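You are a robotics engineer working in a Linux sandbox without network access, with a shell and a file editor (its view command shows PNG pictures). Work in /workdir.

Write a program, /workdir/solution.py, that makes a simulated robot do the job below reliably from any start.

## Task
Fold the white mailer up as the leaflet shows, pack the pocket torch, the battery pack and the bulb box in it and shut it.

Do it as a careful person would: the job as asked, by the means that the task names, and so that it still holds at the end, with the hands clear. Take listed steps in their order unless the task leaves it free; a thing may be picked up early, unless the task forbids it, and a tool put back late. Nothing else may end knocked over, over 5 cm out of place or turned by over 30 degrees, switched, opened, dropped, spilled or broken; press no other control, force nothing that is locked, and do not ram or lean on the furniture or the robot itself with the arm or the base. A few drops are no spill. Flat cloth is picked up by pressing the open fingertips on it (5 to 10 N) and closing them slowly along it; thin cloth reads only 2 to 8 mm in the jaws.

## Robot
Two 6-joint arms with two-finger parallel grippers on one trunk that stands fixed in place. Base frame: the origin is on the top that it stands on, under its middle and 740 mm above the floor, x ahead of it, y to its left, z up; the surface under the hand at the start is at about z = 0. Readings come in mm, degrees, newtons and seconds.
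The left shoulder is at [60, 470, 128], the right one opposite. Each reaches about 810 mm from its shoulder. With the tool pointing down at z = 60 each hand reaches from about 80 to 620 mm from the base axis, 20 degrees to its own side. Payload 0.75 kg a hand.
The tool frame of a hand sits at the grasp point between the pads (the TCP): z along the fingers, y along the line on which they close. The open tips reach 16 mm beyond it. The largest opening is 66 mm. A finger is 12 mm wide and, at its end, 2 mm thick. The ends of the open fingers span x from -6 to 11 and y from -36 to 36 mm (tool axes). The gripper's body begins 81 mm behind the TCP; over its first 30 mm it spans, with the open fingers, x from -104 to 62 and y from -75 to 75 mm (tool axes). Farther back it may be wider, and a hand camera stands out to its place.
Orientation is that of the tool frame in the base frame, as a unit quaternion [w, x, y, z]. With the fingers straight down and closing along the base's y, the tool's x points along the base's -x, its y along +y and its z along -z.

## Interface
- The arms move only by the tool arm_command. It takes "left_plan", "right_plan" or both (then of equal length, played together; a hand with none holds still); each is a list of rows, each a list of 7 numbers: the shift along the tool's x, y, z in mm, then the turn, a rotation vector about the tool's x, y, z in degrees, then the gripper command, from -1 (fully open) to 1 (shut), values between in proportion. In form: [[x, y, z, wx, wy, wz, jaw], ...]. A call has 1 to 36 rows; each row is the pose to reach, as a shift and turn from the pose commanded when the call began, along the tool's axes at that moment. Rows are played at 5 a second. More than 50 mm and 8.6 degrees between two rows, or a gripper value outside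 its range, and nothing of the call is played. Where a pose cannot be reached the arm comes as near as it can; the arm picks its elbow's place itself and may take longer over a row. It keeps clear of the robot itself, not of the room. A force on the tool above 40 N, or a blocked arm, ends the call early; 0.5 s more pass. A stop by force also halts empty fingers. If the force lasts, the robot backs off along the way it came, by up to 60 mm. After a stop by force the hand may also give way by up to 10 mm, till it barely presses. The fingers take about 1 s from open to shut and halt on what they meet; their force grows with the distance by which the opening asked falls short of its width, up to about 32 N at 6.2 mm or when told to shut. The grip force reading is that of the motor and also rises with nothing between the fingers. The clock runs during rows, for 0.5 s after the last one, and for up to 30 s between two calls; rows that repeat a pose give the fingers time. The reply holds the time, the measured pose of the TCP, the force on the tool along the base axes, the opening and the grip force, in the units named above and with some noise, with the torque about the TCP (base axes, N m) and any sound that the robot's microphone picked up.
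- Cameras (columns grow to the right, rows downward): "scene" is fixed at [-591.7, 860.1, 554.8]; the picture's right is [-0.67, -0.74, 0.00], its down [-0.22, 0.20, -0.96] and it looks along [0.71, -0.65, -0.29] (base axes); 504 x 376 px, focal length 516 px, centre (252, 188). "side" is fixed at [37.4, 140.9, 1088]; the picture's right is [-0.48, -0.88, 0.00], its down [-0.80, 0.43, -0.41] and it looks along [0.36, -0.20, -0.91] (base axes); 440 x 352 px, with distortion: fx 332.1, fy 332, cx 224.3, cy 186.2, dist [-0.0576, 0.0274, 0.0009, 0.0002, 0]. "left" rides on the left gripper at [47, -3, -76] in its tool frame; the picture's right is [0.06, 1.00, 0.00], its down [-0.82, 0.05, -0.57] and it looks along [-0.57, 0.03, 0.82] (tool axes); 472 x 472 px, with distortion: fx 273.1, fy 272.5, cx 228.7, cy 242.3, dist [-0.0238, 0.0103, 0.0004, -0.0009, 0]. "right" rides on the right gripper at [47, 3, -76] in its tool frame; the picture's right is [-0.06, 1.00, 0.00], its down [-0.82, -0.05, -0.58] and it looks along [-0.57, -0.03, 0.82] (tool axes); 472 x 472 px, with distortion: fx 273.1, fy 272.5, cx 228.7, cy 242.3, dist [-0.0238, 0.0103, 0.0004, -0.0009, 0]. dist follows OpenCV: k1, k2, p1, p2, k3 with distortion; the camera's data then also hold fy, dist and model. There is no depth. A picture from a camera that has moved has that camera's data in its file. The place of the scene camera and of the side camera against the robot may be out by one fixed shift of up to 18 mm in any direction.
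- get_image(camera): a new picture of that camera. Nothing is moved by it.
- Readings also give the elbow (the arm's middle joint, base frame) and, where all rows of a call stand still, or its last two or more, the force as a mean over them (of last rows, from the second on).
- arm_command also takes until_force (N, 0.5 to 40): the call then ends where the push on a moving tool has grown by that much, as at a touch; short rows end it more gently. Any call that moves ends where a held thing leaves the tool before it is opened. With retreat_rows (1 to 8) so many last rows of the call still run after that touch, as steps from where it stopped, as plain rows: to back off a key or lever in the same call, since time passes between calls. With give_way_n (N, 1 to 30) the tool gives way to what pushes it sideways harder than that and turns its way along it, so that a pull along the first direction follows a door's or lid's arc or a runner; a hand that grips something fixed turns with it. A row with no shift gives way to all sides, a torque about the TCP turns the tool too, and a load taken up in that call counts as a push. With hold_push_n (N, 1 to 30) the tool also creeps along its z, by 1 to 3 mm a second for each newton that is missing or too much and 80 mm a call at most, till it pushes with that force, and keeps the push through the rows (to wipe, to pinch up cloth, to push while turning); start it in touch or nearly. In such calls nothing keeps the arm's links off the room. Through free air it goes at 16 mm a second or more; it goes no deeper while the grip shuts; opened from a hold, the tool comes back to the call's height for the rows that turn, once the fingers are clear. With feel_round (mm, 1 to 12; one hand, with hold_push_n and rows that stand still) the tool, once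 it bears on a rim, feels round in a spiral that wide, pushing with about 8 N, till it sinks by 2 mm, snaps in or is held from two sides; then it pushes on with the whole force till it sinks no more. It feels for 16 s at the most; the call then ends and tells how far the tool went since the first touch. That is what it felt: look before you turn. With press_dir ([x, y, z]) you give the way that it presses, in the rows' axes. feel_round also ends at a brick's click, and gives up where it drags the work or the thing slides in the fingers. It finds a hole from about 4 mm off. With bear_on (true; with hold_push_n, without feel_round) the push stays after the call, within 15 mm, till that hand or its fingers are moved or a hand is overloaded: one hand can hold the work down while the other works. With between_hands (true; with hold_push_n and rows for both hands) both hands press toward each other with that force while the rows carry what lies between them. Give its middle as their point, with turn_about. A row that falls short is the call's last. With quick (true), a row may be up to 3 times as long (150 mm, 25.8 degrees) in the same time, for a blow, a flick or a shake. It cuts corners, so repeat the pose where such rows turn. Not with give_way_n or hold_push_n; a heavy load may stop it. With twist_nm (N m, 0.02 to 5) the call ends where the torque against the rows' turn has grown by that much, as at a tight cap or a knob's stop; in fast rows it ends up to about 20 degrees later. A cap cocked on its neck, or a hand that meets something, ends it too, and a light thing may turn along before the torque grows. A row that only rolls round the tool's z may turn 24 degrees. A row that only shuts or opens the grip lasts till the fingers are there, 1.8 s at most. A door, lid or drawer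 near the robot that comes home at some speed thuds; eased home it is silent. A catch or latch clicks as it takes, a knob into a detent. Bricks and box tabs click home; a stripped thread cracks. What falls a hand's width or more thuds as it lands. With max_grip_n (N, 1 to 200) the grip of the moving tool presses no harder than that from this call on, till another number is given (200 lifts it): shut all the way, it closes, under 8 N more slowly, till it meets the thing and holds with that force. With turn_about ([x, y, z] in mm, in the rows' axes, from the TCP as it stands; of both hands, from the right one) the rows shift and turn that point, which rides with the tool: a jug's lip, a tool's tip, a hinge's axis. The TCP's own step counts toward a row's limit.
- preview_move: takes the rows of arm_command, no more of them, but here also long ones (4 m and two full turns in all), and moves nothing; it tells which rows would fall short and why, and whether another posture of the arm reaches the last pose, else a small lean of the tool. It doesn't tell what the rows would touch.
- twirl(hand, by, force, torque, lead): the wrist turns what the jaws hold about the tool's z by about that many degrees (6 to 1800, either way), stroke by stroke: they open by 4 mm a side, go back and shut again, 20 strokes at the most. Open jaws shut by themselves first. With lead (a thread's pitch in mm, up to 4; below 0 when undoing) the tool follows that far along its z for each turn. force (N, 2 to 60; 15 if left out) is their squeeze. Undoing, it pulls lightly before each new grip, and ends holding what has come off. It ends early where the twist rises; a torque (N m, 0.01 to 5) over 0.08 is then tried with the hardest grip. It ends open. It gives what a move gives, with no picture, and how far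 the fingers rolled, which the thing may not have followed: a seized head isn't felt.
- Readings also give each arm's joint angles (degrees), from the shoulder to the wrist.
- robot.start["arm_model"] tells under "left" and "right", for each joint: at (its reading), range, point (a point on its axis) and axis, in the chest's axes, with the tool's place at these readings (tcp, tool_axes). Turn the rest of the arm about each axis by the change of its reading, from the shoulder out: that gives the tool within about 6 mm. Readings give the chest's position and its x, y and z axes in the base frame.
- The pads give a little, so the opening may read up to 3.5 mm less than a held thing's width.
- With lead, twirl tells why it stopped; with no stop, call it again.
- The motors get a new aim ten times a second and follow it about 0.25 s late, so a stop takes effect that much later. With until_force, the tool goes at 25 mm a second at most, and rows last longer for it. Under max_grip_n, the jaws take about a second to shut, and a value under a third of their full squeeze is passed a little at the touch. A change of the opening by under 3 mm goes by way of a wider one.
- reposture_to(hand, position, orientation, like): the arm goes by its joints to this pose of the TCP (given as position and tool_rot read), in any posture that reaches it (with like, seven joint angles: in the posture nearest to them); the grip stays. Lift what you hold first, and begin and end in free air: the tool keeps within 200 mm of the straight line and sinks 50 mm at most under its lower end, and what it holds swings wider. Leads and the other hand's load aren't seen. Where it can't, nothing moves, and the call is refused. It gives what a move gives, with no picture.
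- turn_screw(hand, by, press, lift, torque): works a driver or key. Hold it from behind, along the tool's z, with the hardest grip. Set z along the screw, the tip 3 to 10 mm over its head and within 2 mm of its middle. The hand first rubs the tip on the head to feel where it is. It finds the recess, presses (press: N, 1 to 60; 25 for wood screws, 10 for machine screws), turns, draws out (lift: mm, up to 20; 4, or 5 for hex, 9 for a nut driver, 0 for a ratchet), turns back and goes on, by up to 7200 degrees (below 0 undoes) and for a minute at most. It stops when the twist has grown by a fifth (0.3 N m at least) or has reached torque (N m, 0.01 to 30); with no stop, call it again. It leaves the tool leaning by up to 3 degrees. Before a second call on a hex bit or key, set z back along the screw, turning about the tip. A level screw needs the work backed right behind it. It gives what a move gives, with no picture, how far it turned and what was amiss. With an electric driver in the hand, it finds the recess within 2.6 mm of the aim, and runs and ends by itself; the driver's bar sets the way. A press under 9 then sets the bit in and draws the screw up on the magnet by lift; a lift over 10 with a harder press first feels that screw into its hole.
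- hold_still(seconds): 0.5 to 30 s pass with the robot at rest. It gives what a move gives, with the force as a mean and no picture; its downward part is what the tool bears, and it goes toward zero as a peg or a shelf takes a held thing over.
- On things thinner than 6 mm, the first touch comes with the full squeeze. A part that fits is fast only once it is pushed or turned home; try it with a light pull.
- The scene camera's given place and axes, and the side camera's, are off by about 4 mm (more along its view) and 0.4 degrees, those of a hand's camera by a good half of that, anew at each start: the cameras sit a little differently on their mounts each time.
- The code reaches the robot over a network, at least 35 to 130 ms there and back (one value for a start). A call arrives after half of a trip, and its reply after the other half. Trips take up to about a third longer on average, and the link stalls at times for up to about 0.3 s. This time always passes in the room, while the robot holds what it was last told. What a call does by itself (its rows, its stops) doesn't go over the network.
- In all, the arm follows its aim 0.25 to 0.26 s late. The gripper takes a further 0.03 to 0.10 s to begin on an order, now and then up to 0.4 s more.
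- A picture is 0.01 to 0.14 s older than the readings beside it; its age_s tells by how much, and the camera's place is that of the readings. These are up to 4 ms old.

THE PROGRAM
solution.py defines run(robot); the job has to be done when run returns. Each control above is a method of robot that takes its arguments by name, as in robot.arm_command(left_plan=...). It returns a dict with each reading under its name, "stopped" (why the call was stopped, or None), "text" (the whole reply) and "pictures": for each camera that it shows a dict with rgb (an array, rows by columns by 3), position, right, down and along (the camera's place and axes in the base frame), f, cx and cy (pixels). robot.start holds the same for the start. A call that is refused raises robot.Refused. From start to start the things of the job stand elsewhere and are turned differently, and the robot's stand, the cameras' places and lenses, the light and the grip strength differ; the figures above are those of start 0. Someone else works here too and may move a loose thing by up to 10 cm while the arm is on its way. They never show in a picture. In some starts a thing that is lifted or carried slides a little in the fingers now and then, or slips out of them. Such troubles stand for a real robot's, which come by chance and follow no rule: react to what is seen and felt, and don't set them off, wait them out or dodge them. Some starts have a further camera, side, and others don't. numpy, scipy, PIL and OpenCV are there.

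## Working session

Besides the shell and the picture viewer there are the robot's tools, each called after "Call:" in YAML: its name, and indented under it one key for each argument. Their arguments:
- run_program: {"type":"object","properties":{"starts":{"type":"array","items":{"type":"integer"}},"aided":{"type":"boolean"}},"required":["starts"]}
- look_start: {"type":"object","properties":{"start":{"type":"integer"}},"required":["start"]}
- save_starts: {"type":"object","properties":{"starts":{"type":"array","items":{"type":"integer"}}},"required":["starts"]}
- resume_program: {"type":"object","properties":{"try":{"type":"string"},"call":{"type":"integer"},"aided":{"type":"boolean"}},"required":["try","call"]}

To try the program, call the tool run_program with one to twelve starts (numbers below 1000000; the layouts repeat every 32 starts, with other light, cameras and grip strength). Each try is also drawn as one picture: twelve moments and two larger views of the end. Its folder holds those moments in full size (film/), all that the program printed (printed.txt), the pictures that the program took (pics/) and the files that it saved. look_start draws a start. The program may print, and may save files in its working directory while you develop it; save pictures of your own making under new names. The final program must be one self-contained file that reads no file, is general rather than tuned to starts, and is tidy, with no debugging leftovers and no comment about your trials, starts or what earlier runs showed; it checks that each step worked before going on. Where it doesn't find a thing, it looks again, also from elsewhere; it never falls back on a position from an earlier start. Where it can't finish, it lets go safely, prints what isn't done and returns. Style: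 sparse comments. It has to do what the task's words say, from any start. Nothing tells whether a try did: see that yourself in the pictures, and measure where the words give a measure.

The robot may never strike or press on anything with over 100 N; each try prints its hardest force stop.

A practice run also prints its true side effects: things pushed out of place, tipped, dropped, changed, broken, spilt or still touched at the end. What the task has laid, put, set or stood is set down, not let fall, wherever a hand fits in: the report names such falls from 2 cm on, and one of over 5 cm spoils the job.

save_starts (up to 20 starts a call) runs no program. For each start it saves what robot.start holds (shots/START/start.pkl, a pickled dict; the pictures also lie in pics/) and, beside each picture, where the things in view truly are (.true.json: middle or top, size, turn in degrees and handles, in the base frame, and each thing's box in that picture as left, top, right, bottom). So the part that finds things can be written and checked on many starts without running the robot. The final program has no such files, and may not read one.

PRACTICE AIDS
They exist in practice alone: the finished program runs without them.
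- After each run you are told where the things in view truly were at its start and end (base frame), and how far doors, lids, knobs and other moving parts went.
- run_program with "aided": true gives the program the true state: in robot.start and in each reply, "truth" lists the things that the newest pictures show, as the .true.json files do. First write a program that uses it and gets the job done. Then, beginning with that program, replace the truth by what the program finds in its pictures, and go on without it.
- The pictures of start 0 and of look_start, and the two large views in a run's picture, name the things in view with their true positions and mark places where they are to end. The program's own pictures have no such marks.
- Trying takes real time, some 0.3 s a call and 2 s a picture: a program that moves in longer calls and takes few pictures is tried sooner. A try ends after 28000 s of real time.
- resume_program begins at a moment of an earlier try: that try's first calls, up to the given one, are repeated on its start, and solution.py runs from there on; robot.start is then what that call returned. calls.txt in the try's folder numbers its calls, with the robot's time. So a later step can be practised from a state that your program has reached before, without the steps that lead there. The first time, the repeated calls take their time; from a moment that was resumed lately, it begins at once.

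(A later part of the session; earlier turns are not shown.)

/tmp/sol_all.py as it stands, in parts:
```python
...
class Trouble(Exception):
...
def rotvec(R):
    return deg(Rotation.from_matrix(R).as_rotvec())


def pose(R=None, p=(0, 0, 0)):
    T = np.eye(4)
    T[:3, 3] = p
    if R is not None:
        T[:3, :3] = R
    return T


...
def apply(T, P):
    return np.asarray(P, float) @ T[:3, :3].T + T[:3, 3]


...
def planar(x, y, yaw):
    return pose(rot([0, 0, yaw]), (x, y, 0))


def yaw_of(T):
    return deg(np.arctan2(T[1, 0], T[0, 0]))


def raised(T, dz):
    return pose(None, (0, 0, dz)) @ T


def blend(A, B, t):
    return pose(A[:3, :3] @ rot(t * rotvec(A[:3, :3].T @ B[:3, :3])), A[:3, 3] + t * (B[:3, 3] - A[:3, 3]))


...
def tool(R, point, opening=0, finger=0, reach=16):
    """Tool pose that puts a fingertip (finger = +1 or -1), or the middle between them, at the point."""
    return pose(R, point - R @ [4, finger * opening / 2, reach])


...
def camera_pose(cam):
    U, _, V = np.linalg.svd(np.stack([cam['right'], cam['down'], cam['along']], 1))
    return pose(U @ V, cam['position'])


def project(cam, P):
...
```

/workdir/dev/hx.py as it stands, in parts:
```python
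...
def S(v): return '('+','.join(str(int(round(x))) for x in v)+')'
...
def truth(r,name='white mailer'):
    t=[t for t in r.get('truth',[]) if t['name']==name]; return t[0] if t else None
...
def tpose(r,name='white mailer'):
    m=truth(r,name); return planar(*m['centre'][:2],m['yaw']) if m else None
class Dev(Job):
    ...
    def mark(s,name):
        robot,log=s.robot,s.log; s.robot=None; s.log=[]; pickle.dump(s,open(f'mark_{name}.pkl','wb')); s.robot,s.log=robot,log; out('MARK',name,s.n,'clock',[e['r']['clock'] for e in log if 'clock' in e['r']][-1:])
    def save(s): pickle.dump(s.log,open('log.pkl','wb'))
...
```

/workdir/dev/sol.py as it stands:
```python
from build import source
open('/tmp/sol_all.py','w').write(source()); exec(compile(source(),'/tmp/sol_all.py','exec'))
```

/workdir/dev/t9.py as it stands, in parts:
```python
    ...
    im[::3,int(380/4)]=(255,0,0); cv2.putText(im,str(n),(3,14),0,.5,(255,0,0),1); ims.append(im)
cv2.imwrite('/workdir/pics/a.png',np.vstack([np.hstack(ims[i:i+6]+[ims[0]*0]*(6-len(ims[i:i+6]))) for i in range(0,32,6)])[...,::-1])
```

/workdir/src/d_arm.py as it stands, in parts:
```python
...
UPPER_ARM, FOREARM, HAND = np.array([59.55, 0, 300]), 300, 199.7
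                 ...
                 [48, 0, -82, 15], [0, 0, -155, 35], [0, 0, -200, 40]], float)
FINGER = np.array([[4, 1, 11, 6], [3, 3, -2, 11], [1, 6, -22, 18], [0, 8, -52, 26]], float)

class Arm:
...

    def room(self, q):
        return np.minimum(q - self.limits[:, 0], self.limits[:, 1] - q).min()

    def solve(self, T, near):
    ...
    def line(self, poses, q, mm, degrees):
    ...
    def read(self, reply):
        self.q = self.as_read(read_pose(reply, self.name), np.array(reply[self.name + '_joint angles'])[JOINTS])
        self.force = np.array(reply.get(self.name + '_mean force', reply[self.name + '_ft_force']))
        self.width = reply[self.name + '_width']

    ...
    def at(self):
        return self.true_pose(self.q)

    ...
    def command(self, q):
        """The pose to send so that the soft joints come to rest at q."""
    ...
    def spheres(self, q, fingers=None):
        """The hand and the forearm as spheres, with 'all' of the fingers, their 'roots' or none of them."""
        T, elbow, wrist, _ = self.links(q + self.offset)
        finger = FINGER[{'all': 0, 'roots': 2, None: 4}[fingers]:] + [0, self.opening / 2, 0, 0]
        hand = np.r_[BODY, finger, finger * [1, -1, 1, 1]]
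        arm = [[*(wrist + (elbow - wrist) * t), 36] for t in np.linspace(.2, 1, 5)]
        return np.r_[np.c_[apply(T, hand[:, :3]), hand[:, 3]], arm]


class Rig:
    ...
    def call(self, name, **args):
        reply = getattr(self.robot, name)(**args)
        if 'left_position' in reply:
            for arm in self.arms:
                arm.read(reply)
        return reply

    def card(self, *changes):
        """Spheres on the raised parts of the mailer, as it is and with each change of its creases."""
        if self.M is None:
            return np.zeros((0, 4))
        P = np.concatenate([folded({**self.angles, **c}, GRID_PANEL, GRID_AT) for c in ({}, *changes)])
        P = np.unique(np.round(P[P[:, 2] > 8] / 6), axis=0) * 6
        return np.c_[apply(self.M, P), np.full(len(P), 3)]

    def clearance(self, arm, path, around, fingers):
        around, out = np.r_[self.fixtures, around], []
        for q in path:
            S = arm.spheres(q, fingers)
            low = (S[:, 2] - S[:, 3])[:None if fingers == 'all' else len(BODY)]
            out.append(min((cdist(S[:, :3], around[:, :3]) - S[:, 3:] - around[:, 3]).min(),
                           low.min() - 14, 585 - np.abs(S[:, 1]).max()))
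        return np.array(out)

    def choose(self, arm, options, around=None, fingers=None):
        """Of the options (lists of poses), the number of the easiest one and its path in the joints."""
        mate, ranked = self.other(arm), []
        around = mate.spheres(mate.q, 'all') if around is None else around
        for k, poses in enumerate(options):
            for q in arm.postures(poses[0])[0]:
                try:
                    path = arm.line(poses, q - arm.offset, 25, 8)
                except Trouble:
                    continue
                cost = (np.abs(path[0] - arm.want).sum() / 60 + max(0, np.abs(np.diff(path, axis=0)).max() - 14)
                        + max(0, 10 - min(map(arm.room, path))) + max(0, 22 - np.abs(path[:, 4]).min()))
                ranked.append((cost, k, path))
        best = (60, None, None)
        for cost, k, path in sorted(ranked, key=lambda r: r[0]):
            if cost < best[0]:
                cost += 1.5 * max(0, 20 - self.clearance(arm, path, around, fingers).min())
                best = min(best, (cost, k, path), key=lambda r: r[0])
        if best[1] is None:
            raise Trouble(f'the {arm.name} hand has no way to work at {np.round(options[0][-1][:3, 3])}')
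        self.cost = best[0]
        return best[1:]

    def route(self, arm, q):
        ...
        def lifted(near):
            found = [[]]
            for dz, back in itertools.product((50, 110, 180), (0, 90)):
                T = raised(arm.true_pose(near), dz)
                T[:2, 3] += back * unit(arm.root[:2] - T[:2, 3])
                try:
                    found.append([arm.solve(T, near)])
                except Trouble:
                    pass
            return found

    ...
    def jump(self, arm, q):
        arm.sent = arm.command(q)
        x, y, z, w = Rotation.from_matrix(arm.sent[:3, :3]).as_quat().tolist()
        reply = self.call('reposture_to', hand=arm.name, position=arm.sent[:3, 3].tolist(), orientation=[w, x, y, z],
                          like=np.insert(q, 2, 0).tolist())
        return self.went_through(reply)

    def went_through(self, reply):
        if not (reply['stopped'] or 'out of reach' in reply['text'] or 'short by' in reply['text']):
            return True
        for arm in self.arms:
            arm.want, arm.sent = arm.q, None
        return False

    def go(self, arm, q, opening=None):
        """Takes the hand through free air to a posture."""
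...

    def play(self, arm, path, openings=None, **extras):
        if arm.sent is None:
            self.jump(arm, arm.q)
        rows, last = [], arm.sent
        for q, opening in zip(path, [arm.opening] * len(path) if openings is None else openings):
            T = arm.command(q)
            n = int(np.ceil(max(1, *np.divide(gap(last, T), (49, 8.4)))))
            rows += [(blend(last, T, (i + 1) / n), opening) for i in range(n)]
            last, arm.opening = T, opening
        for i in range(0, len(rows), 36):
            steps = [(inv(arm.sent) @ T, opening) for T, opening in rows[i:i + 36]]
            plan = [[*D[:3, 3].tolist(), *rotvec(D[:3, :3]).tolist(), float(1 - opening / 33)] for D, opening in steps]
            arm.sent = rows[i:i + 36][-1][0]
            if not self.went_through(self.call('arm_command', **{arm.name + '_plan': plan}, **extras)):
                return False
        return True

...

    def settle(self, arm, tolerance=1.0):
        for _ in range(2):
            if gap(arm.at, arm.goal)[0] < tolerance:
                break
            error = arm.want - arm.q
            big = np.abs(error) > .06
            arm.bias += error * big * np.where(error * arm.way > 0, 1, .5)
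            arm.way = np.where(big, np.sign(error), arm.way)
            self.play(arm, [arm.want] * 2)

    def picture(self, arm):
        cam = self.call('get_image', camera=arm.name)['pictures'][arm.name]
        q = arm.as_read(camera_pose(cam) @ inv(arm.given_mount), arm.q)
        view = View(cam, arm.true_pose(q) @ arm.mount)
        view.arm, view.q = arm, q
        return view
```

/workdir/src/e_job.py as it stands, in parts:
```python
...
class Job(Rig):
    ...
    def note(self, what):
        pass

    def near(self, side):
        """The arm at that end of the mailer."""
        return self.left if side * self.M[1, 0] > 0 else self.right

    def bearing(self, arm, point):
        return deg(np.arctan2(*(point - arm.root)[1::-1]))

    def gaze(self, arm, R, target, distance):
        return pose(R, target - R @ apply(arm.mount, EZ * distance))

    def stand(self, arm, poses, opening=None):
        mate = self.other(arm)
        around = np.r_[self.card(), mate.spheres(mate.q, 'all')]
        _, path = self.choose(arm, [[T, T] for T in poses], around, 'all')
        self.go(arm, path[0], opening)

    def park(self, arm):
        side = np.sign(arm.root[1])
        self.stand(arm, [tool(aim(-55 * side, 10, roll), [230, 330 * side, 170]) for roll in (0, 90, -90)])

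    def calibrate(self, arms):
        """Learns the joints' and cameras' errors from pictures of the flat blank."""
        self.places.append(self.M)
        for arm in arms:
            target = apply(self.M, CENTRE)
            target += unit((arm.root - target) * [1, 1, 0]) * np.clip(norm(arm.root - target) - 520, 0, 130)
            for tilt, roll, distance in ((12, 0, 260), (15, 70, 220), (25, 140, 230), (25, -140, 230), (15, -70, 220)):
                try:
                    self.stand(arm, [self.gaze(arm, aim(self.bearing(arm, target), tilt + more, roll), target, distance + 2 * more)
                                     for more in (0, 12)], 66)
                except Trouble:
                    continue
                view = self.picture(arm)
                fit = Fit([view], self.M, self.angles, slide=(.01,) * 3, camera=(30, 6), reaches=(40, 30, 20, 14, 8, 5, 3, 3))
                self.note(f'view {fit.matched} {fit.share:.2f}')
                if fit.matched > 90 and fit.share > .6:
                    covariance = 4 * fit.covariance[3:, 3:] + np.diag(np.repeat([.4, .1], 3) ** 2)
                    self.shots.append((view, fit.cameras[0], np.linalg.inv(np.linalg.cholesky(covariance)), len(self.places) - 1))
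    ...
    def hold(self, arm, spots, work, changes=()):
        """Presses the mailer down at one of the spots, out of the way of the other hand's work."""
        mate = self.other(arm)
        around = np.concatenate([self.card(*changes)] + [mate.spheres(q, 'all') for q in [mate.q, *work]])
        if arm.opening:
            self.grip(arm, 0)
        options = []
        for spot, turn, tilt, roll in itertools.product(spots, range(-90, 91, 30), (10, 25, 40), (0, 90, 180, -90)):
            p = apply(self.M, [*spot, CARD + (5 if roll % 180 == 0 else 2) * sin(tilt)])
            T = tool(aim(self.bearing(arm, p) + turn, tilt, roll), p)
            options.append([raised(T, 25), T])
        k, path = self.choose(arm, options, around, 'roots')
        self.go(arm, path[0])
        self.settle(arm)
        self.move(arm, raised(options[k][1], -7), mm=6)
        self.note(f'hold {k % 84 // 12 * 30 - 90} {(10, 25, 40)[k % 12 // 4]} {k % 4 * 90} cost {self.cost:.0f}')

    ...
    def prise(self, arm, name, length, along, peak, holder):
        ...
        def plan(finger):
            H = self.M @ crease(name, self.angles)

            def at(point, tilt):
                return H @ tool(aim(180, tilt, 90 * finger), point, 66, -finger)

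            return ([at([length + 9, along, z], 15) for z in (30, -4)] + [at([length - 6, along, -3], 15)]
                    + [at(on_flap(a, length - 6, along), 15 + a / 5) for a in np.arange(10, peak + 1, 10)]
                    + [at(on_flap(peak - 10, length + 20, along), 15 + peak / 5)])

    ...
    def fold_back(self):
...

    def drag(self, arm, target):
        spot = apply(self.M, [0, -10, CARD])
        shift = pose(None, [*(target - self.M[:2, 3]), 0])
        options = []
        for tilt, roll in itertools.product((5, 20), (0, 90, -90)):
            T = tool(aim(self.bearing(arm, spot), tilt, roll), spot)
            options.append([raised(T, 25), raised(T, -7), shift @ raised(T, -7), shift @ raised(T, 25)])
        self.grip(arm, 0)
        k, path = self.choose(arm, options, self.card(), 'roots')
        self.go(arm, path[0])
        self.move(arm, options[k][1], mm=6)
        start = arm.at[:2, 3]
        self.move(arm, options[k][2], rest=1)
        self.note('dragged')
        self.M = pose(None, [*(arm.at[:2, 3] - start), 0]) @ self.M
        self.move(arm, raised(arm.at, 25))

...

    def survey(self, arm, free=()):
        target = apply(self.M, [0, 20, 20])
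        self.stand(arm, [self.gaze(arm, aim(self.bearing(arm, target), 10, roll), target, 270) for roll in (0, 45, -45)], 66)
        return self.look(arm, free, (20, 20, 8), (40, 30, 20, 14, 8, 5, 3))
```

View /workdir/runs/017_start2/film.png

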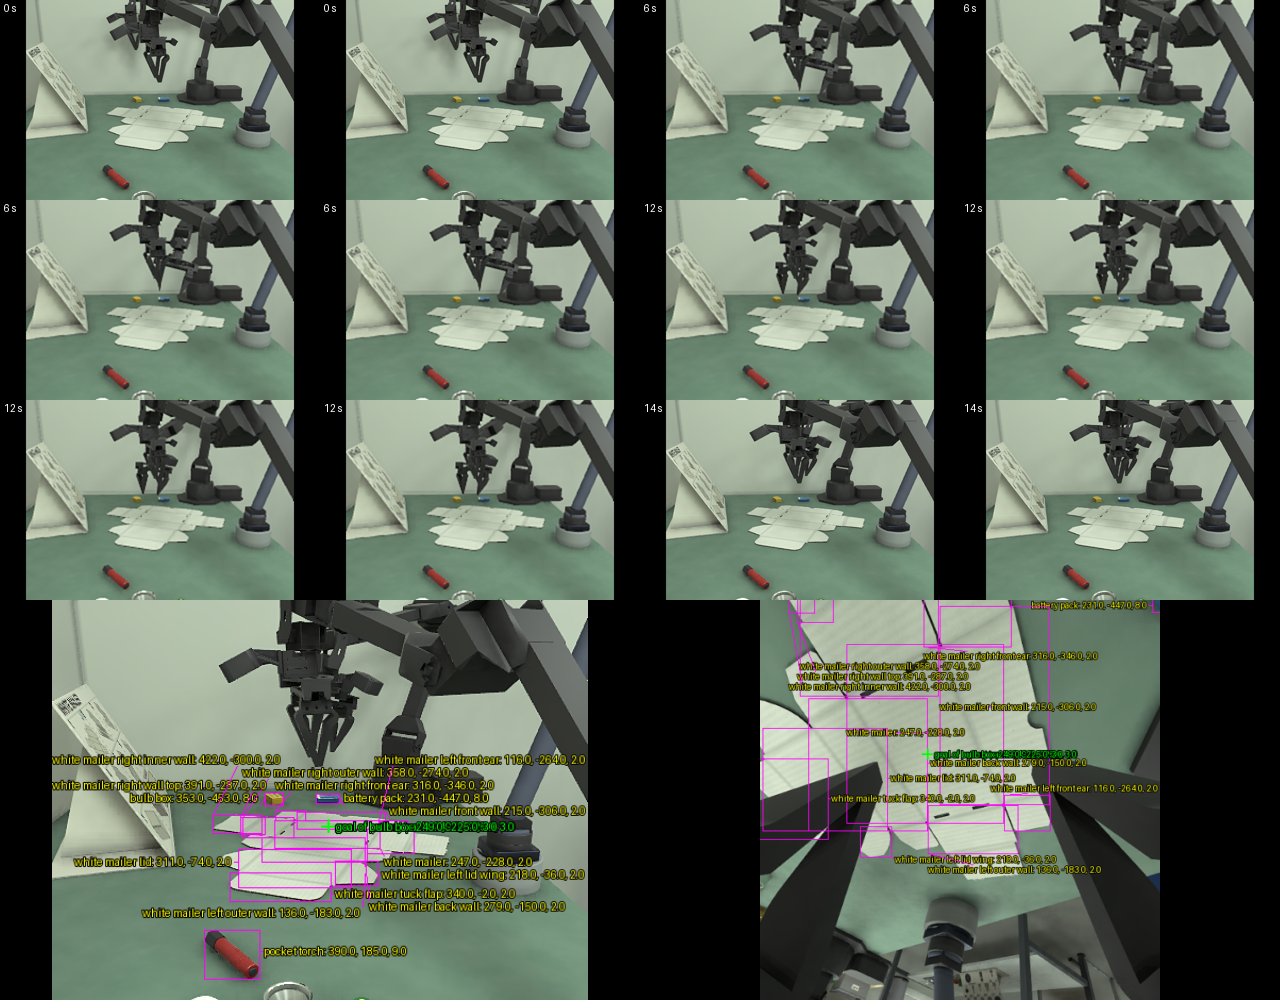

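```bash
cd /workdir; python3 -c "
import pickle,sys; sys.path.insert(0,'dev'); import hx
L=pickle.load(open('runs/017_start2/log.pkl','rb'))
for e in L:
    r=e['r']
    if 'right_elbow' in r: print(e['n'],r['right_elbow'],r['right_joint angles'],[l for l in r['text'].split('\n') if 'press' in l or 'leant' in l], e['args'].get('like'))
s=pickle.load(open('shots/2/start.pkl','rb')); print(s['text']); print(s['pictures'].keys())
"; ls runs/017_start2/film
```

```text
1 [6.4, -517.2, 423.5] [43.0, -24.7, 0.0, 134.3, -0.3, 62.2, 1.7] ['the right upper arm leant on something, up to 146 N', 'hardest press of base, trunk or arm so far: 144 N'] [56.06017319170292, -29.215800646237742, 0.0, 140.74961845138833, -0.39058159409469795, 56.47114831802479, 1.7477273929149533]
2 [59.3, -468.3, 437.8] [71.1, -10.8, 0.0, 130.1, -6.0, 46.6, 89.9] ['the right upper arm leant on something, up to 5 N', 'hardest press of base, trunk or arm so far: 144 N'] [71.07796137405859, -10.959823136524829, 0.0, 130.00557539886887, -5.825830712636787, 46.69984205000695, 90.05123688463766]
4 [63.9, -457.5, 436.8] [64.7, -8.5, 0.0, 122.6, -6.7, 41.6, 154.1] ['hardest press of base, trunk or arm so far: 144 N'] [64.75149290561868, -8.717420660655707, 0.0, 122.62879722809586, -6.505433010663978, 41.624073519062804, 154.18631283604373]
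6 [68.4, -462.1, 434.9] [42.9, -9.3, 0.0, 123.7, 7.5, 41.1, -156.3] ['hardest press of base, trunk or arm so far: 144 N'] [42.83863420314665, -9.170951067779981, 0.0, 123.56219681961086, 7.432350177042252, 41.30248738915732, -156.18635674520814]
8 [59.5, -475.2, 435.4] [37.9, -12.2, 0.0, 131.5, 5.9, 46.3, -90.5] ['hardest press of base, trunk or arm so far: 144 N'] [38.02382953973775, -12.118255021022081, 0.0, 131.55139874662288, 5.824977923663454, 46.30436972230403, -89.9692196577822]
10 [-4.1, -520.5, 422.0] [37.3, -26.6, 0.0, 129.8, 4.0, 66.1, -103.6] ['the right upper arm leant on something, up to 41 N', 'hardest press of base, trunk or arm so far: 144 N'] [37.54119010874579, -33.40265594964907, 0.0, 128.91289762474523, 3.092332465037572, 74.96268218020711, -108.01237508055681]
clock: 0.0
left_position: [287.5, -0.4, 202.5]
left_tool_rot: [-0.005, 0.005, 1.0, 0.011]
left_ft_force: [-0.3, 0.1, 0.5]
left_torque: [0.0, -0.02, 0.03]
left_width: 65.9
left_gripper_force: 0.0
left_joint angles: [64.2, 40.3, 0.0, 33.4, 0.0, 107.7, 63.7]
left_elbow: [165.7, 256.2, 321.4]
right_position: [353.4, -456.7, 248.4]
right_tool_rot: [-0.009, 0.0, 1.0, -0.001]
right_ft_force: [0.8, -0.3, 0.0]
right_torque: [-0.03, 0.01, 0.02]
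right_width: 66.3
right_gripper_force: 0.0
right_joint angles: [2.6, -11.7, 0.0, 99.0, -0.1, 93.7, 2.6]
right_elbow: [60.7, -470.5, 434.1]
chest position: [0.1, 0.0, 127.9]
chest axes: [[1.0, 0.0, 0.0], [0.0, 1.0, 0.0], [0.0, 0.0, 1.0]]
dict_keys(['scene', 'right', 'left', 'side'])
00_0s.png
01_0s.png
02_6s.png
03_6s.png
04_6s.png
05_6s.png
06_12s.png
07_12s.png
08_12s.png
09_12s.png
10_14s.png
11_14s.png
```

```bash
cd /workdir; python3 - <<'E'
import re
p='src/d_arm.py'; s=open(p).read()
s=s.replace("FINGER = np.array(","WALL = -600\nFINGER = np.array(")
s=s.replace("""    def room(self, q):
        return np.minimum(q - self.limits[:, 0], self.limits[:, 1] - q).min()
""","""    def heel(self, q):
        \"\"\"The bend of the upper arm, which swings backward when the hand comes near.\"\"\"
        return self.root + UPPER_ARM[2] * np.array([sin(q[1]) * cos(q[0]), self.sense * sin(q[1]) * sin(q[0]), cos(q[1])])

    def room(self, q):
        return min(*(q - self.limits[:, 0]), *(self.limits[:, 1] - q), self.heel(q)[1] - WALL - 62)
""")
s=s.replace("for t in np.linspace(.2, 1, 5)]\n","for t in np.linspace(.2, 1, 5)] + [[*self.heel(q), 48]]\n")
s=s.replace("585 - np.abs(S[:, 1]).max()))","(S[:, 1] - S[:, 3]).min() - WALL))")
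s=s.replace("(0, 90)):\n                T = raised","(0, 80, -80)):\n                T = raised")
open(p,'w').write(s)
p='src/e_job.py'; s=open(p).read()
s=s.replace("tool(aim(-55 * side, 10, roll), [230, 330 * side, 170])","tool(aim(-20 * side, 0, roll), [340, 380 * side, 170])")
open(p,'w').write(s)
E
cat > dev/sheet.py <<'E'
import sys
from hx import *
run=sorted(glob.glob('/workdir/runs/'+sys.argv[1]+'*'))[-1]; L=pickle.load(open(run+'/log.pkl','rb'))
E=[e for e in L if e['name']=='get_image']
sel=eval('E'+sys.argv[2]) if sys.argv[2][0]=='[' else [e for e in E if str(e['n']) in sys.argv[2].split(',')]
w=int(sys.argv[3]) if len(sys.argv)>3 else 400; nc=int(sys.argv[4]) if len(sys.argv)>4 else 4
ims=[]
for e in sel:
    name=e['args']['camera']; cam=e['r']['pictures'][name]; im=cam['rgb']
    if name in('left','right'): im=im[::-1,::-1]
    elif e['M'] is not None:
        c=apply(inv(camera_pose(cam)),apply(e['M'],[0,20,60])); u=project(cam,c); r=int(cam['f']*float(os.environ.get('R',240))/c[2]); im=cv2.getRectSubPix(np.ascontiguousarray(im),(2*r,2*r),tuple(map(float,u)))
    im=cv2.resize(im,(w,w),interpolation=cv2.INTER_CUBIC); cv2.putText(im,f"{e['n']} {name[:2]} {e['tag']}",(4,16),0,.5,(255,0,0),1); ims.append(im)
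while len(ims)%nc: ims.append(ims[0]*0)
cv2.imwrite('/workdir/pics/a.png',np.vstack([np.hstack(ims[i:i+nc]) for i in range(0,len(ims),nc)])[...,::-1])
E
cat > dev/lg.py <<'E'
import sys
from hx import *
run=sorted(glob.glob('/workdir/runs/'+sys.argv[1]+'*'))[-1]; L=pickle.load(open(run+'/log.pkl','rb'))
for e in L:
    r=e['r']
    if not int(sys.argv[2])<=e['n']<=int(sys.argv[3]) or 'left_position' not in r: continue
    I=inv(e['M']); o=f"{e['n']} {e['name'][:3]} {e['tag'][:12]}"
    for h,a in e['arms'].items():
        if len(sys.argv)>4 and h[0]!=sys.argv[4]: continue
        o+=f" | {h[0]} {apply(I@a['T'],[4,0,16])} F{S(I[:3,:3]@r[h+'_ft_force'])} q{S(a['q'])} dq{a['want']-a['q']} w{a['width']:.0f}"
    m=truth(r); print(o,S(apply(I,m['centre'])) if m else '',r['stopped'] or '')
E
cd dev; python3 fk.py x1 2 'back (' 
```

```text
  6 dragged: r(-33,39,-4) e(0,0,0) F(1,0,0)Traceback (most recent call last):
  File "/workdir/dev/fk.py", line 23, in <module>
    f=Fake(int(sys.argv[2])); t=time.time(); importlib.import_module(sys.argv[1]).run(f); print('time',round(f.t),'cpu',round(time.time()-t))
                                             ~~~~~~~~~~~~~~~~~~~~~~~~~~~~~~~~~~~~~~~~^^^
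  File "/workdir/dev/x1.py", line 6, in run
    j.drag(R,np.array([235,-170])); j.survey(R)
                                    ~~~~~~~~^^^
  File "/tmp/sol_all.py", line 824, in survey
    self.stand(arm, [self.gaze(arm, aim(self.bearing(arm, target), 10, roll), target, 270) for roll in (0, 45, -45)], 66)
    ~~~~~~~~~~^^^^^^^^^^^^^^^^^^^^^^^^^^^^^^^^^^^^^^^^^^^^^^^^^^^^^^^^^^^^^^^^^^^^^^^^^^^^^^^^^^^^^^^^^^^^^^^^^^^^^^^^^^^
  File "/tmp/sol_all.py", line 654, in stand
    _, path = self.choose(arm, [[T, T] for T in poses], around, 'all')
              ~~~~~~~~~~~^^^^^^^^^^^^^^^^^^^^^^^^^^^^^^^^^^^^^^^^^^^^^
  File "/tmp/sol_all.py", line 516, in choose
    raise Trouble(f'the {arm.name} hand has no way to work at {np.round(options[0][-1][:3, 3])}')
sol.Trouble: the right hand has no way to work at [ 173. -263.  145.]
```

```bash
cd /workdir; python3 - <<'E'
p='src/e_job.py'; s=open(p).read()
s=s.replace("""self.stand(arm, [self.gaze(arm, aim(self.bearing(arm, target), 10, roll), target, 270) for roll in (0, 45, -45)], 66)
""","""self.stand(arm, self.viewpoints(arm, target, 270), 66)
""")
s=s.replace("""    def stand(self, arm""","""    def viewpoints(self, arm, target, distance, ways=None):
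        \"\"\"Tool poses whose camera looks at the target along one of the ways (azimuth, tilt).\"\"\"
        ways = ways or [(self.bearing(arm, target), tilt) for tilt in (5, 25)]
        return [pose(aim(*way, spin), target) @ pose(None, -EZ * distance) @ inv(arm.mount)
                for way in ways for spin in range(0, 360, 45)]

    def stand(self, arm""")
s=s.replace("""aim(self.bearing(arm, target), tilt + more, roll), target, distance + 2 * more)
                                     for more in (0, 12)], 66)""","""aim(self.bearing(arm, target), tilt + more, roll), target, distance + far)
                                     for more in (0, 12, -20) for far in (0, 30)], 66)""")
open(p,'w').write(s)
E
cd dev; python3 fk.py x1 2 'back (' 
```

```text
  6 dragged: r(-33,39,-4) e(0,0,0) F(1,0,0)
 15 turned: r(200,-48,-2) e(0,0,0) F(1,0,0)
 23 dragged: r(-46,5,-4) e(0,0,0) F(1,0,0)
MARK placed 28 clock [43.00000000000001]
 28 work -1 cost 3:
 31 hold 0 10 0 cost 1: r(0,0,-3) e(0,0,0) F(1,0,0)
 35 edge: l(0,236,7) e(0,0,0) F(0,0,0)
 36 prised: l(0,199,68) e(0,0,0) F(0,0,0)
 39 work (0, -90) cost 4:
 42 hold 90 25 90 cost 3: r(175,0,-3) e(0,0,0) F(1,0,0)
 65 back done: l(40,194,115) e(0,0,0) F(0,0,0)
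MARK back 71 clock [103.39999999999999]
time 103 cpu 1
```

Call:
run_program:
  starts: [2]
  aided: true

```text
start 2: the program ran to its end; ended at 128 s after 93 calls; force stops 2, the hardest at 40 N; side effects: none; picture: runs/018_start2/film.png
truly, at the start (base frame, mm): white mailer middle [247.0, -228.0, 2.0], turned -22.0 degrees; pocket torch middle [390.0, 185.0, 9.0], turned -54.0 degrees; white mailer inside top [249.0, -225.0, 3.0], turned -22.0 degrees; battery pack middle [231.0, -447.0, 8.0], turned 1.0 degrees; bulb box middle [353.0, -453.0, 8.0], turned 112.0 degrees; white mailer tuck flap middle [340.0, -2.0, 2.0], turned to -0.0 degrees (shut 90.0, open 0.0); white mailer lid middle [311.0, -74.0, 2.0], turned to -0.0 degrees (shut 90.0, open 0.0); white mailer left lid wing middle [218.0, -36.0, 2.0], turned to 0.0 degrees (shut 90.0, open 0.0); white mailer back wall middle [279.0, -150.0, 2.0], turned to -0.0 degrees (shut 90.0, open 0.0); white mailer left back ear middle [179.0, -111.0, 2.0], turned to 0.0 degrees (shut 90.0, open 0.0); white mailer right lid wing middle [403.0, -112.0, 2.0], turned to 0.0 degrees (shut 90.0, open 0.0); white mailer right front ear middle [316.0, -346.0, 2.0], turned to -0.0 degrees (shut 90.0, open 0.0); white mailer right back ear middle [379.0, -193.0, 2.0], turned to 0.0 degrees (shut 90.0, open 0.0); white mailer right inner wall middle [422.0, -300.0, 2.0], turned to 0.0 degrees (shut 90.0, open 0.0); white mailer right wall top middle [391.0, -287.0, 2.0], turned to 0.0 degrees (shut 90.0, open 0.0); white mailer right outer wall middle [358.0, -274.0, 2.0], turned to -0.0 degrees (shut 90.0, open 0.0)
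truly, at the end (base frame, mm): white mailer middle [203.0, -153.0, 2.0], turned -23.0 degrees; pocket torch middle [390.0, 185.0, 9.0], turned -54.0 degrees; white mailer inside top [205.0, -149.0, 3.0], turned -23.0 degrees; battery pack middle [231.0, -447.0, 8.0], turned 1.0 degrees; bulb box middle [353.0, -453.0, 8.0], turned 112.0 degrees; reflector cup middle [328.0, 360.0, 12.0], turned -90.0 degrees; reflector cup middle [328.0, 435.0, 12.0], turned -90.0 degrees; lens disc middle [408.0, 360.0, 9.0], turned -90.0 degrees; white mailer front wall middle [171.0, -230.0, 2.0], turned to 0.2 degrees (shut 90.0, open 0.0); lens disc middle [408.0, 435.0, 9.0], turned -90.0 degrees; reflector cup middle [328.0, 285.0, 12.0], turned -90.0 degrees; lens disc middle [408.0, 285.0, 9.0], turned -90.0 degrees; white mailer left front ear middle [72.0, -187.0, 2.0], turned to 0.0 degrees (shut 90.0, open 0.0); white mailer back wall middle [236.0, -76.0, 2.0], turned to 0.0 degrees (shut 90.0, open 0.0); white mailer left outer wall middle [93.0, -106.0, 2.0], turned to 0.0 degrees (shut 90.0, open 0.0); lamp module middle [258.0, 285.0, 8.0], turned -90.0 degrees
truly, parts that move: white mailer tuck flap turns from 90 (shut) to 0 (open) degrees: -0 at the start, -0 to -0 on the way, -0 at the end; white mailer lid turns from 90 (shut) to 0 (open) degrees: -0 at the start, -0.1 to -0 on the way, -0 at the end; white mailer left lid wing turns from 90 (shut) to 0 (open) degrees: 0 at the start, 0 to 0 on the way, 0 at the end; white mailer back wall turns from 90 (shut) to 0 (open) degrees: -0 at the start, -0 to 0.1 on the way, 0 at the end; white mailer left back ear turns from 90 (shut) to 0 (open) degrees: 0 at the start, 0 to 0.2 on the way, 0.2 at the end; white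 mailer right lid wing turns from 90 (shut) to 0 (open) degrees: 0 at the start, 0 to 0 on the way, 0 at the end; white mailer right front ear turns from 90 (shut) to 0 (open) degrees: -0 at the start, -0 to 0.2 on the way, 0.2 at the end; white mailer right back ear turns from 90 (shut) to 0 (open) degrees: 0 at the start, 0 to 0 on the way, 0 at the end
```

```bash
cd /workdir; cat runs/018*/dbg.txt
```

```text
  2 view 418 1.00: M(0,0,0)
  4 view 324 0.95: M(0,0,0)
  6 view 298 0.99: M(0,0,0)
  8 view 390 0.97: M(0,0,0)
 10 view 257 0.96: M(0,0,0)
 13 view 361 0.99: M(0,0,0)
 15 view 311 0.98: M(0,0,0)
 17 view 291 0.99: M(0,0,0)
 19 view 295 0.99: M(0,0,0)
 21 view 233 0.96: M(0,0,0)
 22 cal 14 10 [-0.7 -0.3 -0.4  2.   1.2  5.4] [-0.1 -0.3  0.2 -0.   0.7  2.8]: M(2,2,0)
  26 !! stopped in row 3 (right hand): the force on the tool passed its limit at 40 N (the readings are from after the stop); the commanded pose is now the measured one
 26 dragged: M(2,9,-1) r(0,-2,4) e(0,0,0) F(0,1,0)
 31 look 432 1.00 : M(3,1,0)
  35 !! stopped in row 11 (right hand): the force on the tool passed its limit at 40 N (the readings are from after the stop); the commanded pose is now the measured one
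 35 turned: M(-12,-29,-22) r(154,-154,2) e(0,0,0) F(3,1,0)
 40 look 21 0.05 : M(-12,-29,-22)
 44 dragged: M(-60,37,-23) r(-47,55,3) e(10,-1,7) F(2,-9,13)
 48 look 16 0.04 : M(-13,-28,-23)
MARK placed 48 clock [65.0]
 48 work -1 cost 3: M(-13,-28,-23)
 51 hold 0 10 0 cost 1: M(-12,-26,-23) r(1,1,3) e(1,1,7) F(-3,-6,18)
 53 look 4 0.05 : M(-12,-26,-23)
 55 edge: M(-12,-26,-23) l(1,249,9) e(1,13,2) F(-8,26,22)
 56 prised: M(-11,-26,-23) l(0,199,68) e(0,0,0) F(-2,4,0)
 58 look 15 0.09 tuck~39: M(-11,-26,-23)
 59 work (0, -90) cost 4: M(-12,-26,-23)
 64 hold 90 25 90 cost 3: M(-12,-26,-23) r(176,0,2) e(1,0,5) F(-2,-2,7)
 68 look 11 0.10 : M(-12,-26,-23)
 71 back (20, 192, 48): M(-12,-26,-23) l(41,234,62) e(1,0,-1) F(4,-5,-2)
 73 back (60, 160, 55): M(-12,-26,-23) l(39,136,137) e(-1,0,-1) F(-3,5,-1)
 75 back (88, 85, 55): M(-12,-26,-23) l(40,61,86) e(0,2,0) F(-3,6,3)
 77 back (110, 50, 55.0): M(-12,-26,-23) l(40,40,51) e(0,1,2) F(-3,6,3)
 79 back (130, 50, 50.0): M(-12,-26,-23) l(39,24,43) e(-1,0,1) F(-3,7,1)
 81 back (150, 50, 45.0): M(-12,-26,-23) l(39,12,31) e(-1,0,1) F(-2,7,1)
 83 back (170, 50, 40.0): M(-12,-26,-23) l(40,4,16) e(0,0,2) F(-3,8,2)
 85 back (190, 50, 35.0): M(-11,-28,-23) l(41,1,4) e(1,-1,7) F(-2,9,4)
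 87 back done: M(-12,-27,-23) l(41,194,116) e(1,0,0) F(2,-5,-2)
 92 look 25 0.07 back~99 lid~-15: M(-12,-27,-23)
MARK back 93 clock [128.2]
```

```bash
cd /workdir; python3 - <<'E'
p='src/d_arm.py'; s=open(p).read()
a=s.index("    def play(self"); b=s.index("    def settle(self")
s=s[:a]+'''    def play(self, paths, openings=None, **extras):
        """Plays paths of equal length, one for each arm that is named; False if the robot stopped early."""
        rows = {}
        for arm in paths:
            if arm.sent is None:
                self.jump(arm, arm.q)
            rows[arm] = [(arm.sent, arm.opening)]
        for k, step in enumerate(zip(*paths.values())):
            aims = {arm: arm.command(q) for arm, q in zip(paths, step)}
            n = int(np.ceil(max(1, np.max([np.divide(gap(rows[a][-1][0], T), (49, 8.4)) for a, T in aims.items()]))))
            for arm, T in aims.items():
                arm.opening = arm.opening if openings is None else openings[k]
                rows[arm] += [(blend(rows[arm][-1][0], T, (i + 1) / n), arm.opening) for i in range(n)]
        for i in range(1, len(rows[arm]), 36):
            plans = {}
            for arm in paths:
                steps = [(inv(arm.sent) @ T, opening) for T, opening in rows[arm][i:i + 36]]
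                plans[arm.name + '_plan'] = [np.r_[D[:3, 3], rotvec(D[:3, :3]), 1 - w / 33].tolist() for D, w in steps]
                arm.sent = rows[arm][i:i + 36][-1][0]
            if not self.went_through(self.call('arm_command', **plans, **extras)):
                return False
        return True

    def move(self, arm, *poses, mm=12, degrees=4, rest=0, **extras):
        path = list(arm.line(poses, arm.want, mm, degrees)[1:])
        return self.play({arm: path + path[-1:] * rest}, **extras)

    def follow(self, tracks, **extras):
        """Takes each arm through its poses, one pose a row."""
        return self.play({arm: arm.line(poses, arm.want, 999, 999)[1:] for arm, poses in tracks.items()}, **extras)

    def grip(self, arm, opening, **extras):
        return self.play({arm: [arm.want]}, [opening], **extras)

'''+s[b:]
s=s.replace("self.play(arm, [arm.want] * 2)","self.play({arm: [arm.want] * 2})")
open(p,'w').write(s)
p='src/e_job.py'; s=open(p).read()
a=s.index("    def drag(self"); b=s.index("    def survey(self")
s=s[:a]+'''    def slide(self, goal, spots):
        """Slides the mailer to the goal with a fingertip of each named arm on its spot."""
        hub = np.mean([[*spot, 0] for spot in spots.values()], 0)
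        A, B = self.M @ pose(None, hub), goal @ pose(None, hub)
        n = int(max(*np.divide(gap(A, B), (10, 3)))) + 2
        tracks, starts, around = {}, {}, self.card()
        for arm, spot in spots.items():
            points = [apply(blend(A, B, t), ([*spot, CARD] - hub) * [1 + .02 * t, 1 + .02 * t, 1]) for t in np.linspace(0, 1, n)]
            options = [[tool(aim(self.bearing(arm, p) + turn, tilt, roll), p + EZ * sin(tilt) * (5 if roll % 180 == 0 else 2))
                        for p in points] for turn, tilt, roll in itertools.product((0, 40, -40), (0, 20, 35), (0, 90, -90))]
            before, arm.opening = arm.opening, 0
            try:
                k, path = self.choose(arm, [[raised(o[0], 25), *o[::4], o[-1]] for o in options], around, 'roots', 25)
            finally:
                arm.opening = before
            tracks[arm], starts[arm] = options[k], path[0]
            around = np.concatenate([around] + [arm.spheres(q) for q in path])
        for arm in spots:
            self.go(arm, starts[arm], 0)
            self.settle(arm)
        self.follow({arm: [raised(t[0], z) for z in (15, 6, 0, -3.5)] + [raised(T, -3.5) for T in t + t[-1:]] for arm, t in tracks.items()})
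        self.M = goal
        self.note('slid')
        self.follow({arm: [raised(t[-1], z) for z in (3, 12, 30)] for arm, t in tracks.items()})

    def turn(self, goal):
        """Slides the mailer to the goal with both hands, on the flat spots that they reach best."""
        flat = [(x, y) for x, y in ((0, 245), (0, 165), (0, -85), (185, 0), (-185, 0), (120, 0), (-120, 0), (108, -80), (-108, -80), (0, 0))
                if y < 50 or not self.angles.get('back')]

        def effort(pair):
            return sum(norm(apply(M, [*spot, 0]) - arm.root) ** 3 for M in (self.M, goal) for arm, spot in zip(self.arms, pair))

        for pair in sorted((p for p in itertools.permutations(flat, 2) if norm(np.subtract(*p)) > 200), key=effort)[:10]:
            try:
                self.note(f'work {pair}')
                return self.slide(goal, dict(zip(self.arms, pair)))
            except Trouble:
                continue
        raise Trouble('the hands cannot turn the mailer')

'''+s[b:]
s=s.replace("at([length + 9, along, z], 15) for z in (30, -4)] + [at([length - 6, along, -3], 15)]","at([length + 7, along, z], 15) for z in (30, -1.5)] + [at([length - 6, along, -1.5], 15)]")
s=s.replace("self.move(arm, raised(options[k][1], -7), mm=6)","self.move(arm, raised(options[k][1], -6), mm=6)")
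open(p,'w').write(s)
p='src/d_arm.py'; s=open(p).read()
s=s.replace("def choose(self, arm, options, around=None, fingers=None):","def choose(self, arm, options, around=None, fingers=None, limit=60):").replace("best = (60, None, None)","best = (limit, None, None)")
open(p,'w').write(s)
E
cat > dev/x1.py <<'E'
from hx import *
def run(robot):
    j=Dev(robot); L,R=j.arms
    try:
        j.M=tpose(robot.start); j.calibrate([R,L])
        j.slide(planar(240,-170,yaw_of(j.M)),{R:(0,0)}); j.survey(R)
        j.turn(planar(215,-125,0)); j.park(L); j.survey(R); j.mark('placed')
        j.fold_back(); j.park(L); j.survey(R,{'back':10,'lid':15}); j.mark('back')
    finally: j.save()
E
cd dev; python3 fk.py x1 2 'back (' 
```

```text
  5 slid: r(0,0,0) e(0,0,0) F(1,0,0)
  9 work ((0, 245), (-108, -80)):
 14 slid: r(-109,-83,-1) e(0,0,0) F(1,0,0)
MARK placed 19 clock [28.800000000000004]
 19 work -1 cost 3:
 22 hold 0 10 0 cost 1: r(0,0,-2) e(0,0,0) F(1,0,0)
 27 edge: l(0,236,9) e(0,0,0) F(0,0,0)
 28 prised: l(0,199,68) e(0,0,0) F(0,0,0)
 31 work (0, -90) cost 3:
 34 hold 90 25 90 cost 3: r(175,0,-2) e(0,0,0) F(1,0,0)
 57 back done: l(40,194,115) e(0,0,0) F(0,0,0)
MARK back 63 clock [89.8]
time 90 cpu 1
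```

Call:
run_program:
  starts: [2]
  aided: true

```text
start 2: the program ran to its end; ended at 126 s after 92 calls; force stops 0; side effects: none; picture: runs/019_start2/film.png
truly, at the start (base frame, mm): white mailer middle [247.0, -228.0, 2.0], turned -22.0 degrees; pocket torch middle [390.0, 185.0, 9.0], turned -54.0 degrees; white mailer inside top [249.0, -225.0, 3.0], turned -22.0 degrees; battery pack middle [231.0, -447.0, 8.0], turned 1.0 degrees; bulb box middle [353.0, -453.0, 8.0], turned 112.0 degrees; white mailer tuck flap middle [340.0, -2.0, 2.0], turned to -0.0 degrees (shut 90.0, open 0.0); white mailer lid middle [311.0, -74.0, 2.0], turned to -0.0 degrees (shut 90.0, open 0.0); white mailer left lid wing middle [218.0, -36.0, 2.0], turned to 0.0 degrees (shut 90.0, open 0.0); white mailer back wall middle [279.0, -150.0, 2.0], turned to -0.0 degrees (shut 90.0, open 0.0); white mailer left back ear middle [179.0, -111.0, 2.0], turned to 0.0 degrees (shut 90.0, open 0.0); white mailer right lid wing middle [403.0, -112.0, 2.0], turned to 0.0 degrees (shut 90.0, open 0.0); white mailer right front ear middle [316.0, -346.0, 2.0], turned to -0.0 degrees (shut 90.0, open 0.0); white mailer right back ear middle [379.0, -193.0, 2.0], turned to 0.0 degrees (shut 90.0, open 0.0); white mailer right inner wall middle [422.0, -300.0, 2.0], turned to 0.0 degrees (shut 90.0, open 0.0); white mailer right wall top middle [391.0, -287.0, 2.0], turned to 0.0 degrees (shut 90.0, open 0.0); white mailer right outer wall middle [358.0, -274.0, 2.0], turned to -0.0 degrees (shut 90.0, open 0.0)
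truly, at the end (base frame, mm): white mailer middle [231.0, -147.0, 2.0], turned -11.0 degrees; pocket torch middle [390.0, 185.0, 9.0], turned -54.0 degrees; white mailer inside top [232.0, -143.0, 3.0], turned -11.0 degrees; battery pack middle [231.0, -447.0, 8.0], turned 1.0 degrees; bulb box middle [353.0, -453.0, 8.0], turned 112.0 degrees; reflector cup middle [328.0, 360.0, 12.0], turned -90.0 degrees; white mailer front wall middle [214.0, -229.0, 2.0], turned to 0.2 degrees (shut 90.0, open 0.0); reflector cup middle [328.0, 435.0, 12.0], turned -90.0 degrees; lens disc middle [408.0, 360.0, 9.0], turned -90.0 degrees; lens disc middle [408.0, 435.0, 9.0], turned -90.0 degrees; lamp module middle [258.0, 360.0, 8.0], turned -90.0 degrees; reflector cup middle [328.0, 285.0, 12.0], turned -90.0 degrees; white mailer left front ear middle [109.0, -207.0, 2.0], turned to 0.3 degrees (shut 90.0, open 0.0); lens disc middle [408.0, 285.0, 9.0], turned -90.0 degrees; white mailer left outer wall middle [113.0, -124.0, 2.0], turned to 0.3 degrees (shut 90.0, open 0.0); alloy thumb nut middle [483.0, 380.0, 9.0], turned 90.0 degrees
truly, parts that move: white mailer tuck flap turns from 90 (shut) to 0 (open) degrees: -0 at the start, -0 to 0.6 on the way, 0 at the end; white mailer lid turns from 90 (shut) to 0 (open) degrees: -0 at the start, -0 to 0.1 on the way, -0 at the end; white mailer left lid wing turns from 90 (shut) to 0 (open) degrees: 0 at the start, 0 to 0 on the way, 0 at the end; white mailer back wall turns from 90 (shut) to 0 (open) degrees: -0 at the start, -0 to 0.1 on the way, 0 at the end; white mailer left back ear turns from 90 (shut) to 0 (open) degrees: 0 at the start, 0 to 0 on the way, 0 at the end; white mailer right lid wing turns from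 90 (shut) to 0 (open) degrees: 0 at the start, 0 to 0 on the way, 0 at the end; white mailer right front ear turns from 90 (shut) to 0 (open) degrees: -0 at the start, -0 to 0.1 on the way, 0.1 at the end; white mailer right back ear turns from 90 (shut) to 0 (open) degrees: 0 at the start, 0 to 0 on the way, 0 at the end
```

```bash
cd /workdir; tail -n +11 runs/019*/dbg.txt; python3 dev/sheet.py 019 '[-12:]' 330 4
```

```text
 22 cal 15 10 [-0.7 -0.4 -0.3  2.   1.1  5.4] [-0.1 -0.2  0.1 -0.   0.6  2.8]: M(2,2,0)
 25 slid: M(8,0,2) r(3,0,3) e(3,0,4) F(0,-7,8)
 29 look 449 1.00 : M(3,1,0)
 29 work ((0, 245), (-108, -80)): M(3,1,0)
 36 slid: M(16,-21,-10) r(-107,-83,2) e(2,0,3) F(2,-6,13)
 41 look 376 0.99 : M(3,1,0)
MARK placed 41 clock [57.4]
 41 work -1 cost 3: M(3,1,0)
 46 hold -90 25 180 cost 1: M(3,1,0) r(0,1,5) e(0,0,6) F(-3,-5,16)
 51 look 71 0.99 : M(-1,2,0)
 53 edge: M(-1,2,0) l(3,242,10) e(3,6,2) F(-3,7,5)
 54 prised: M(0,-2,-1) l(0,200,70) e(0,1,2) F(-4,4,1)
 56 look 134 0.79 tuck~38: M(-1,2,0)
 57 work (0, -90) cost 1: M(-2,2,0)
 61 hold 90 25 90 cost 3: M(-1,2,0) r(174,1,4) e(-1,1,7) F(-1,-4,11)
 67 look 85 0.79 : M(-2,2,1)
 70 back (20, 192, 48): M(-2,2,1) l(40,235,63) e(0,1,-1) F(5,-4,-2)
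 72 back (60, 160, 55): M(-2,2,1) l(39,136,139) e(-1,0,1) F(-5,5,0)
 74 back (88, 85, 55): M(-2,2,1) l(40,59,87) e(0,-1,1) F(-4,6,1)
 76 back (110, 50, 55.0): M(-2,2,1) l(39,39,51) e(-1,0,1) F(-5,6,2)
 78 back (130, 50, 50.0): M(-2,2,1) l(38,23,44) e(-2,-1,1) F(-5,7,1)
 80 back (150, 50, 45.0): M(-2,2,1) l(40,11,32) e(0,0,2) F(-7,8,1)
 82 back (170, 50, 40.0): M(-2,2,1) l(38,3,16) e(-2,0,2) F(-7,9,1)
 84 back (190, 50, 35.0): M(-2,2,1) l(40,1,4) e(0,-2,7) F(-7,11,4)
 86 back done: M(-2,2,1) l(41,194,115) e(1,0,-1) F(6,-4,-1)
 92 look 219 0.61 back~82 lid~7: M(2,2,0)
MARK back 92 clock [125.8]
```

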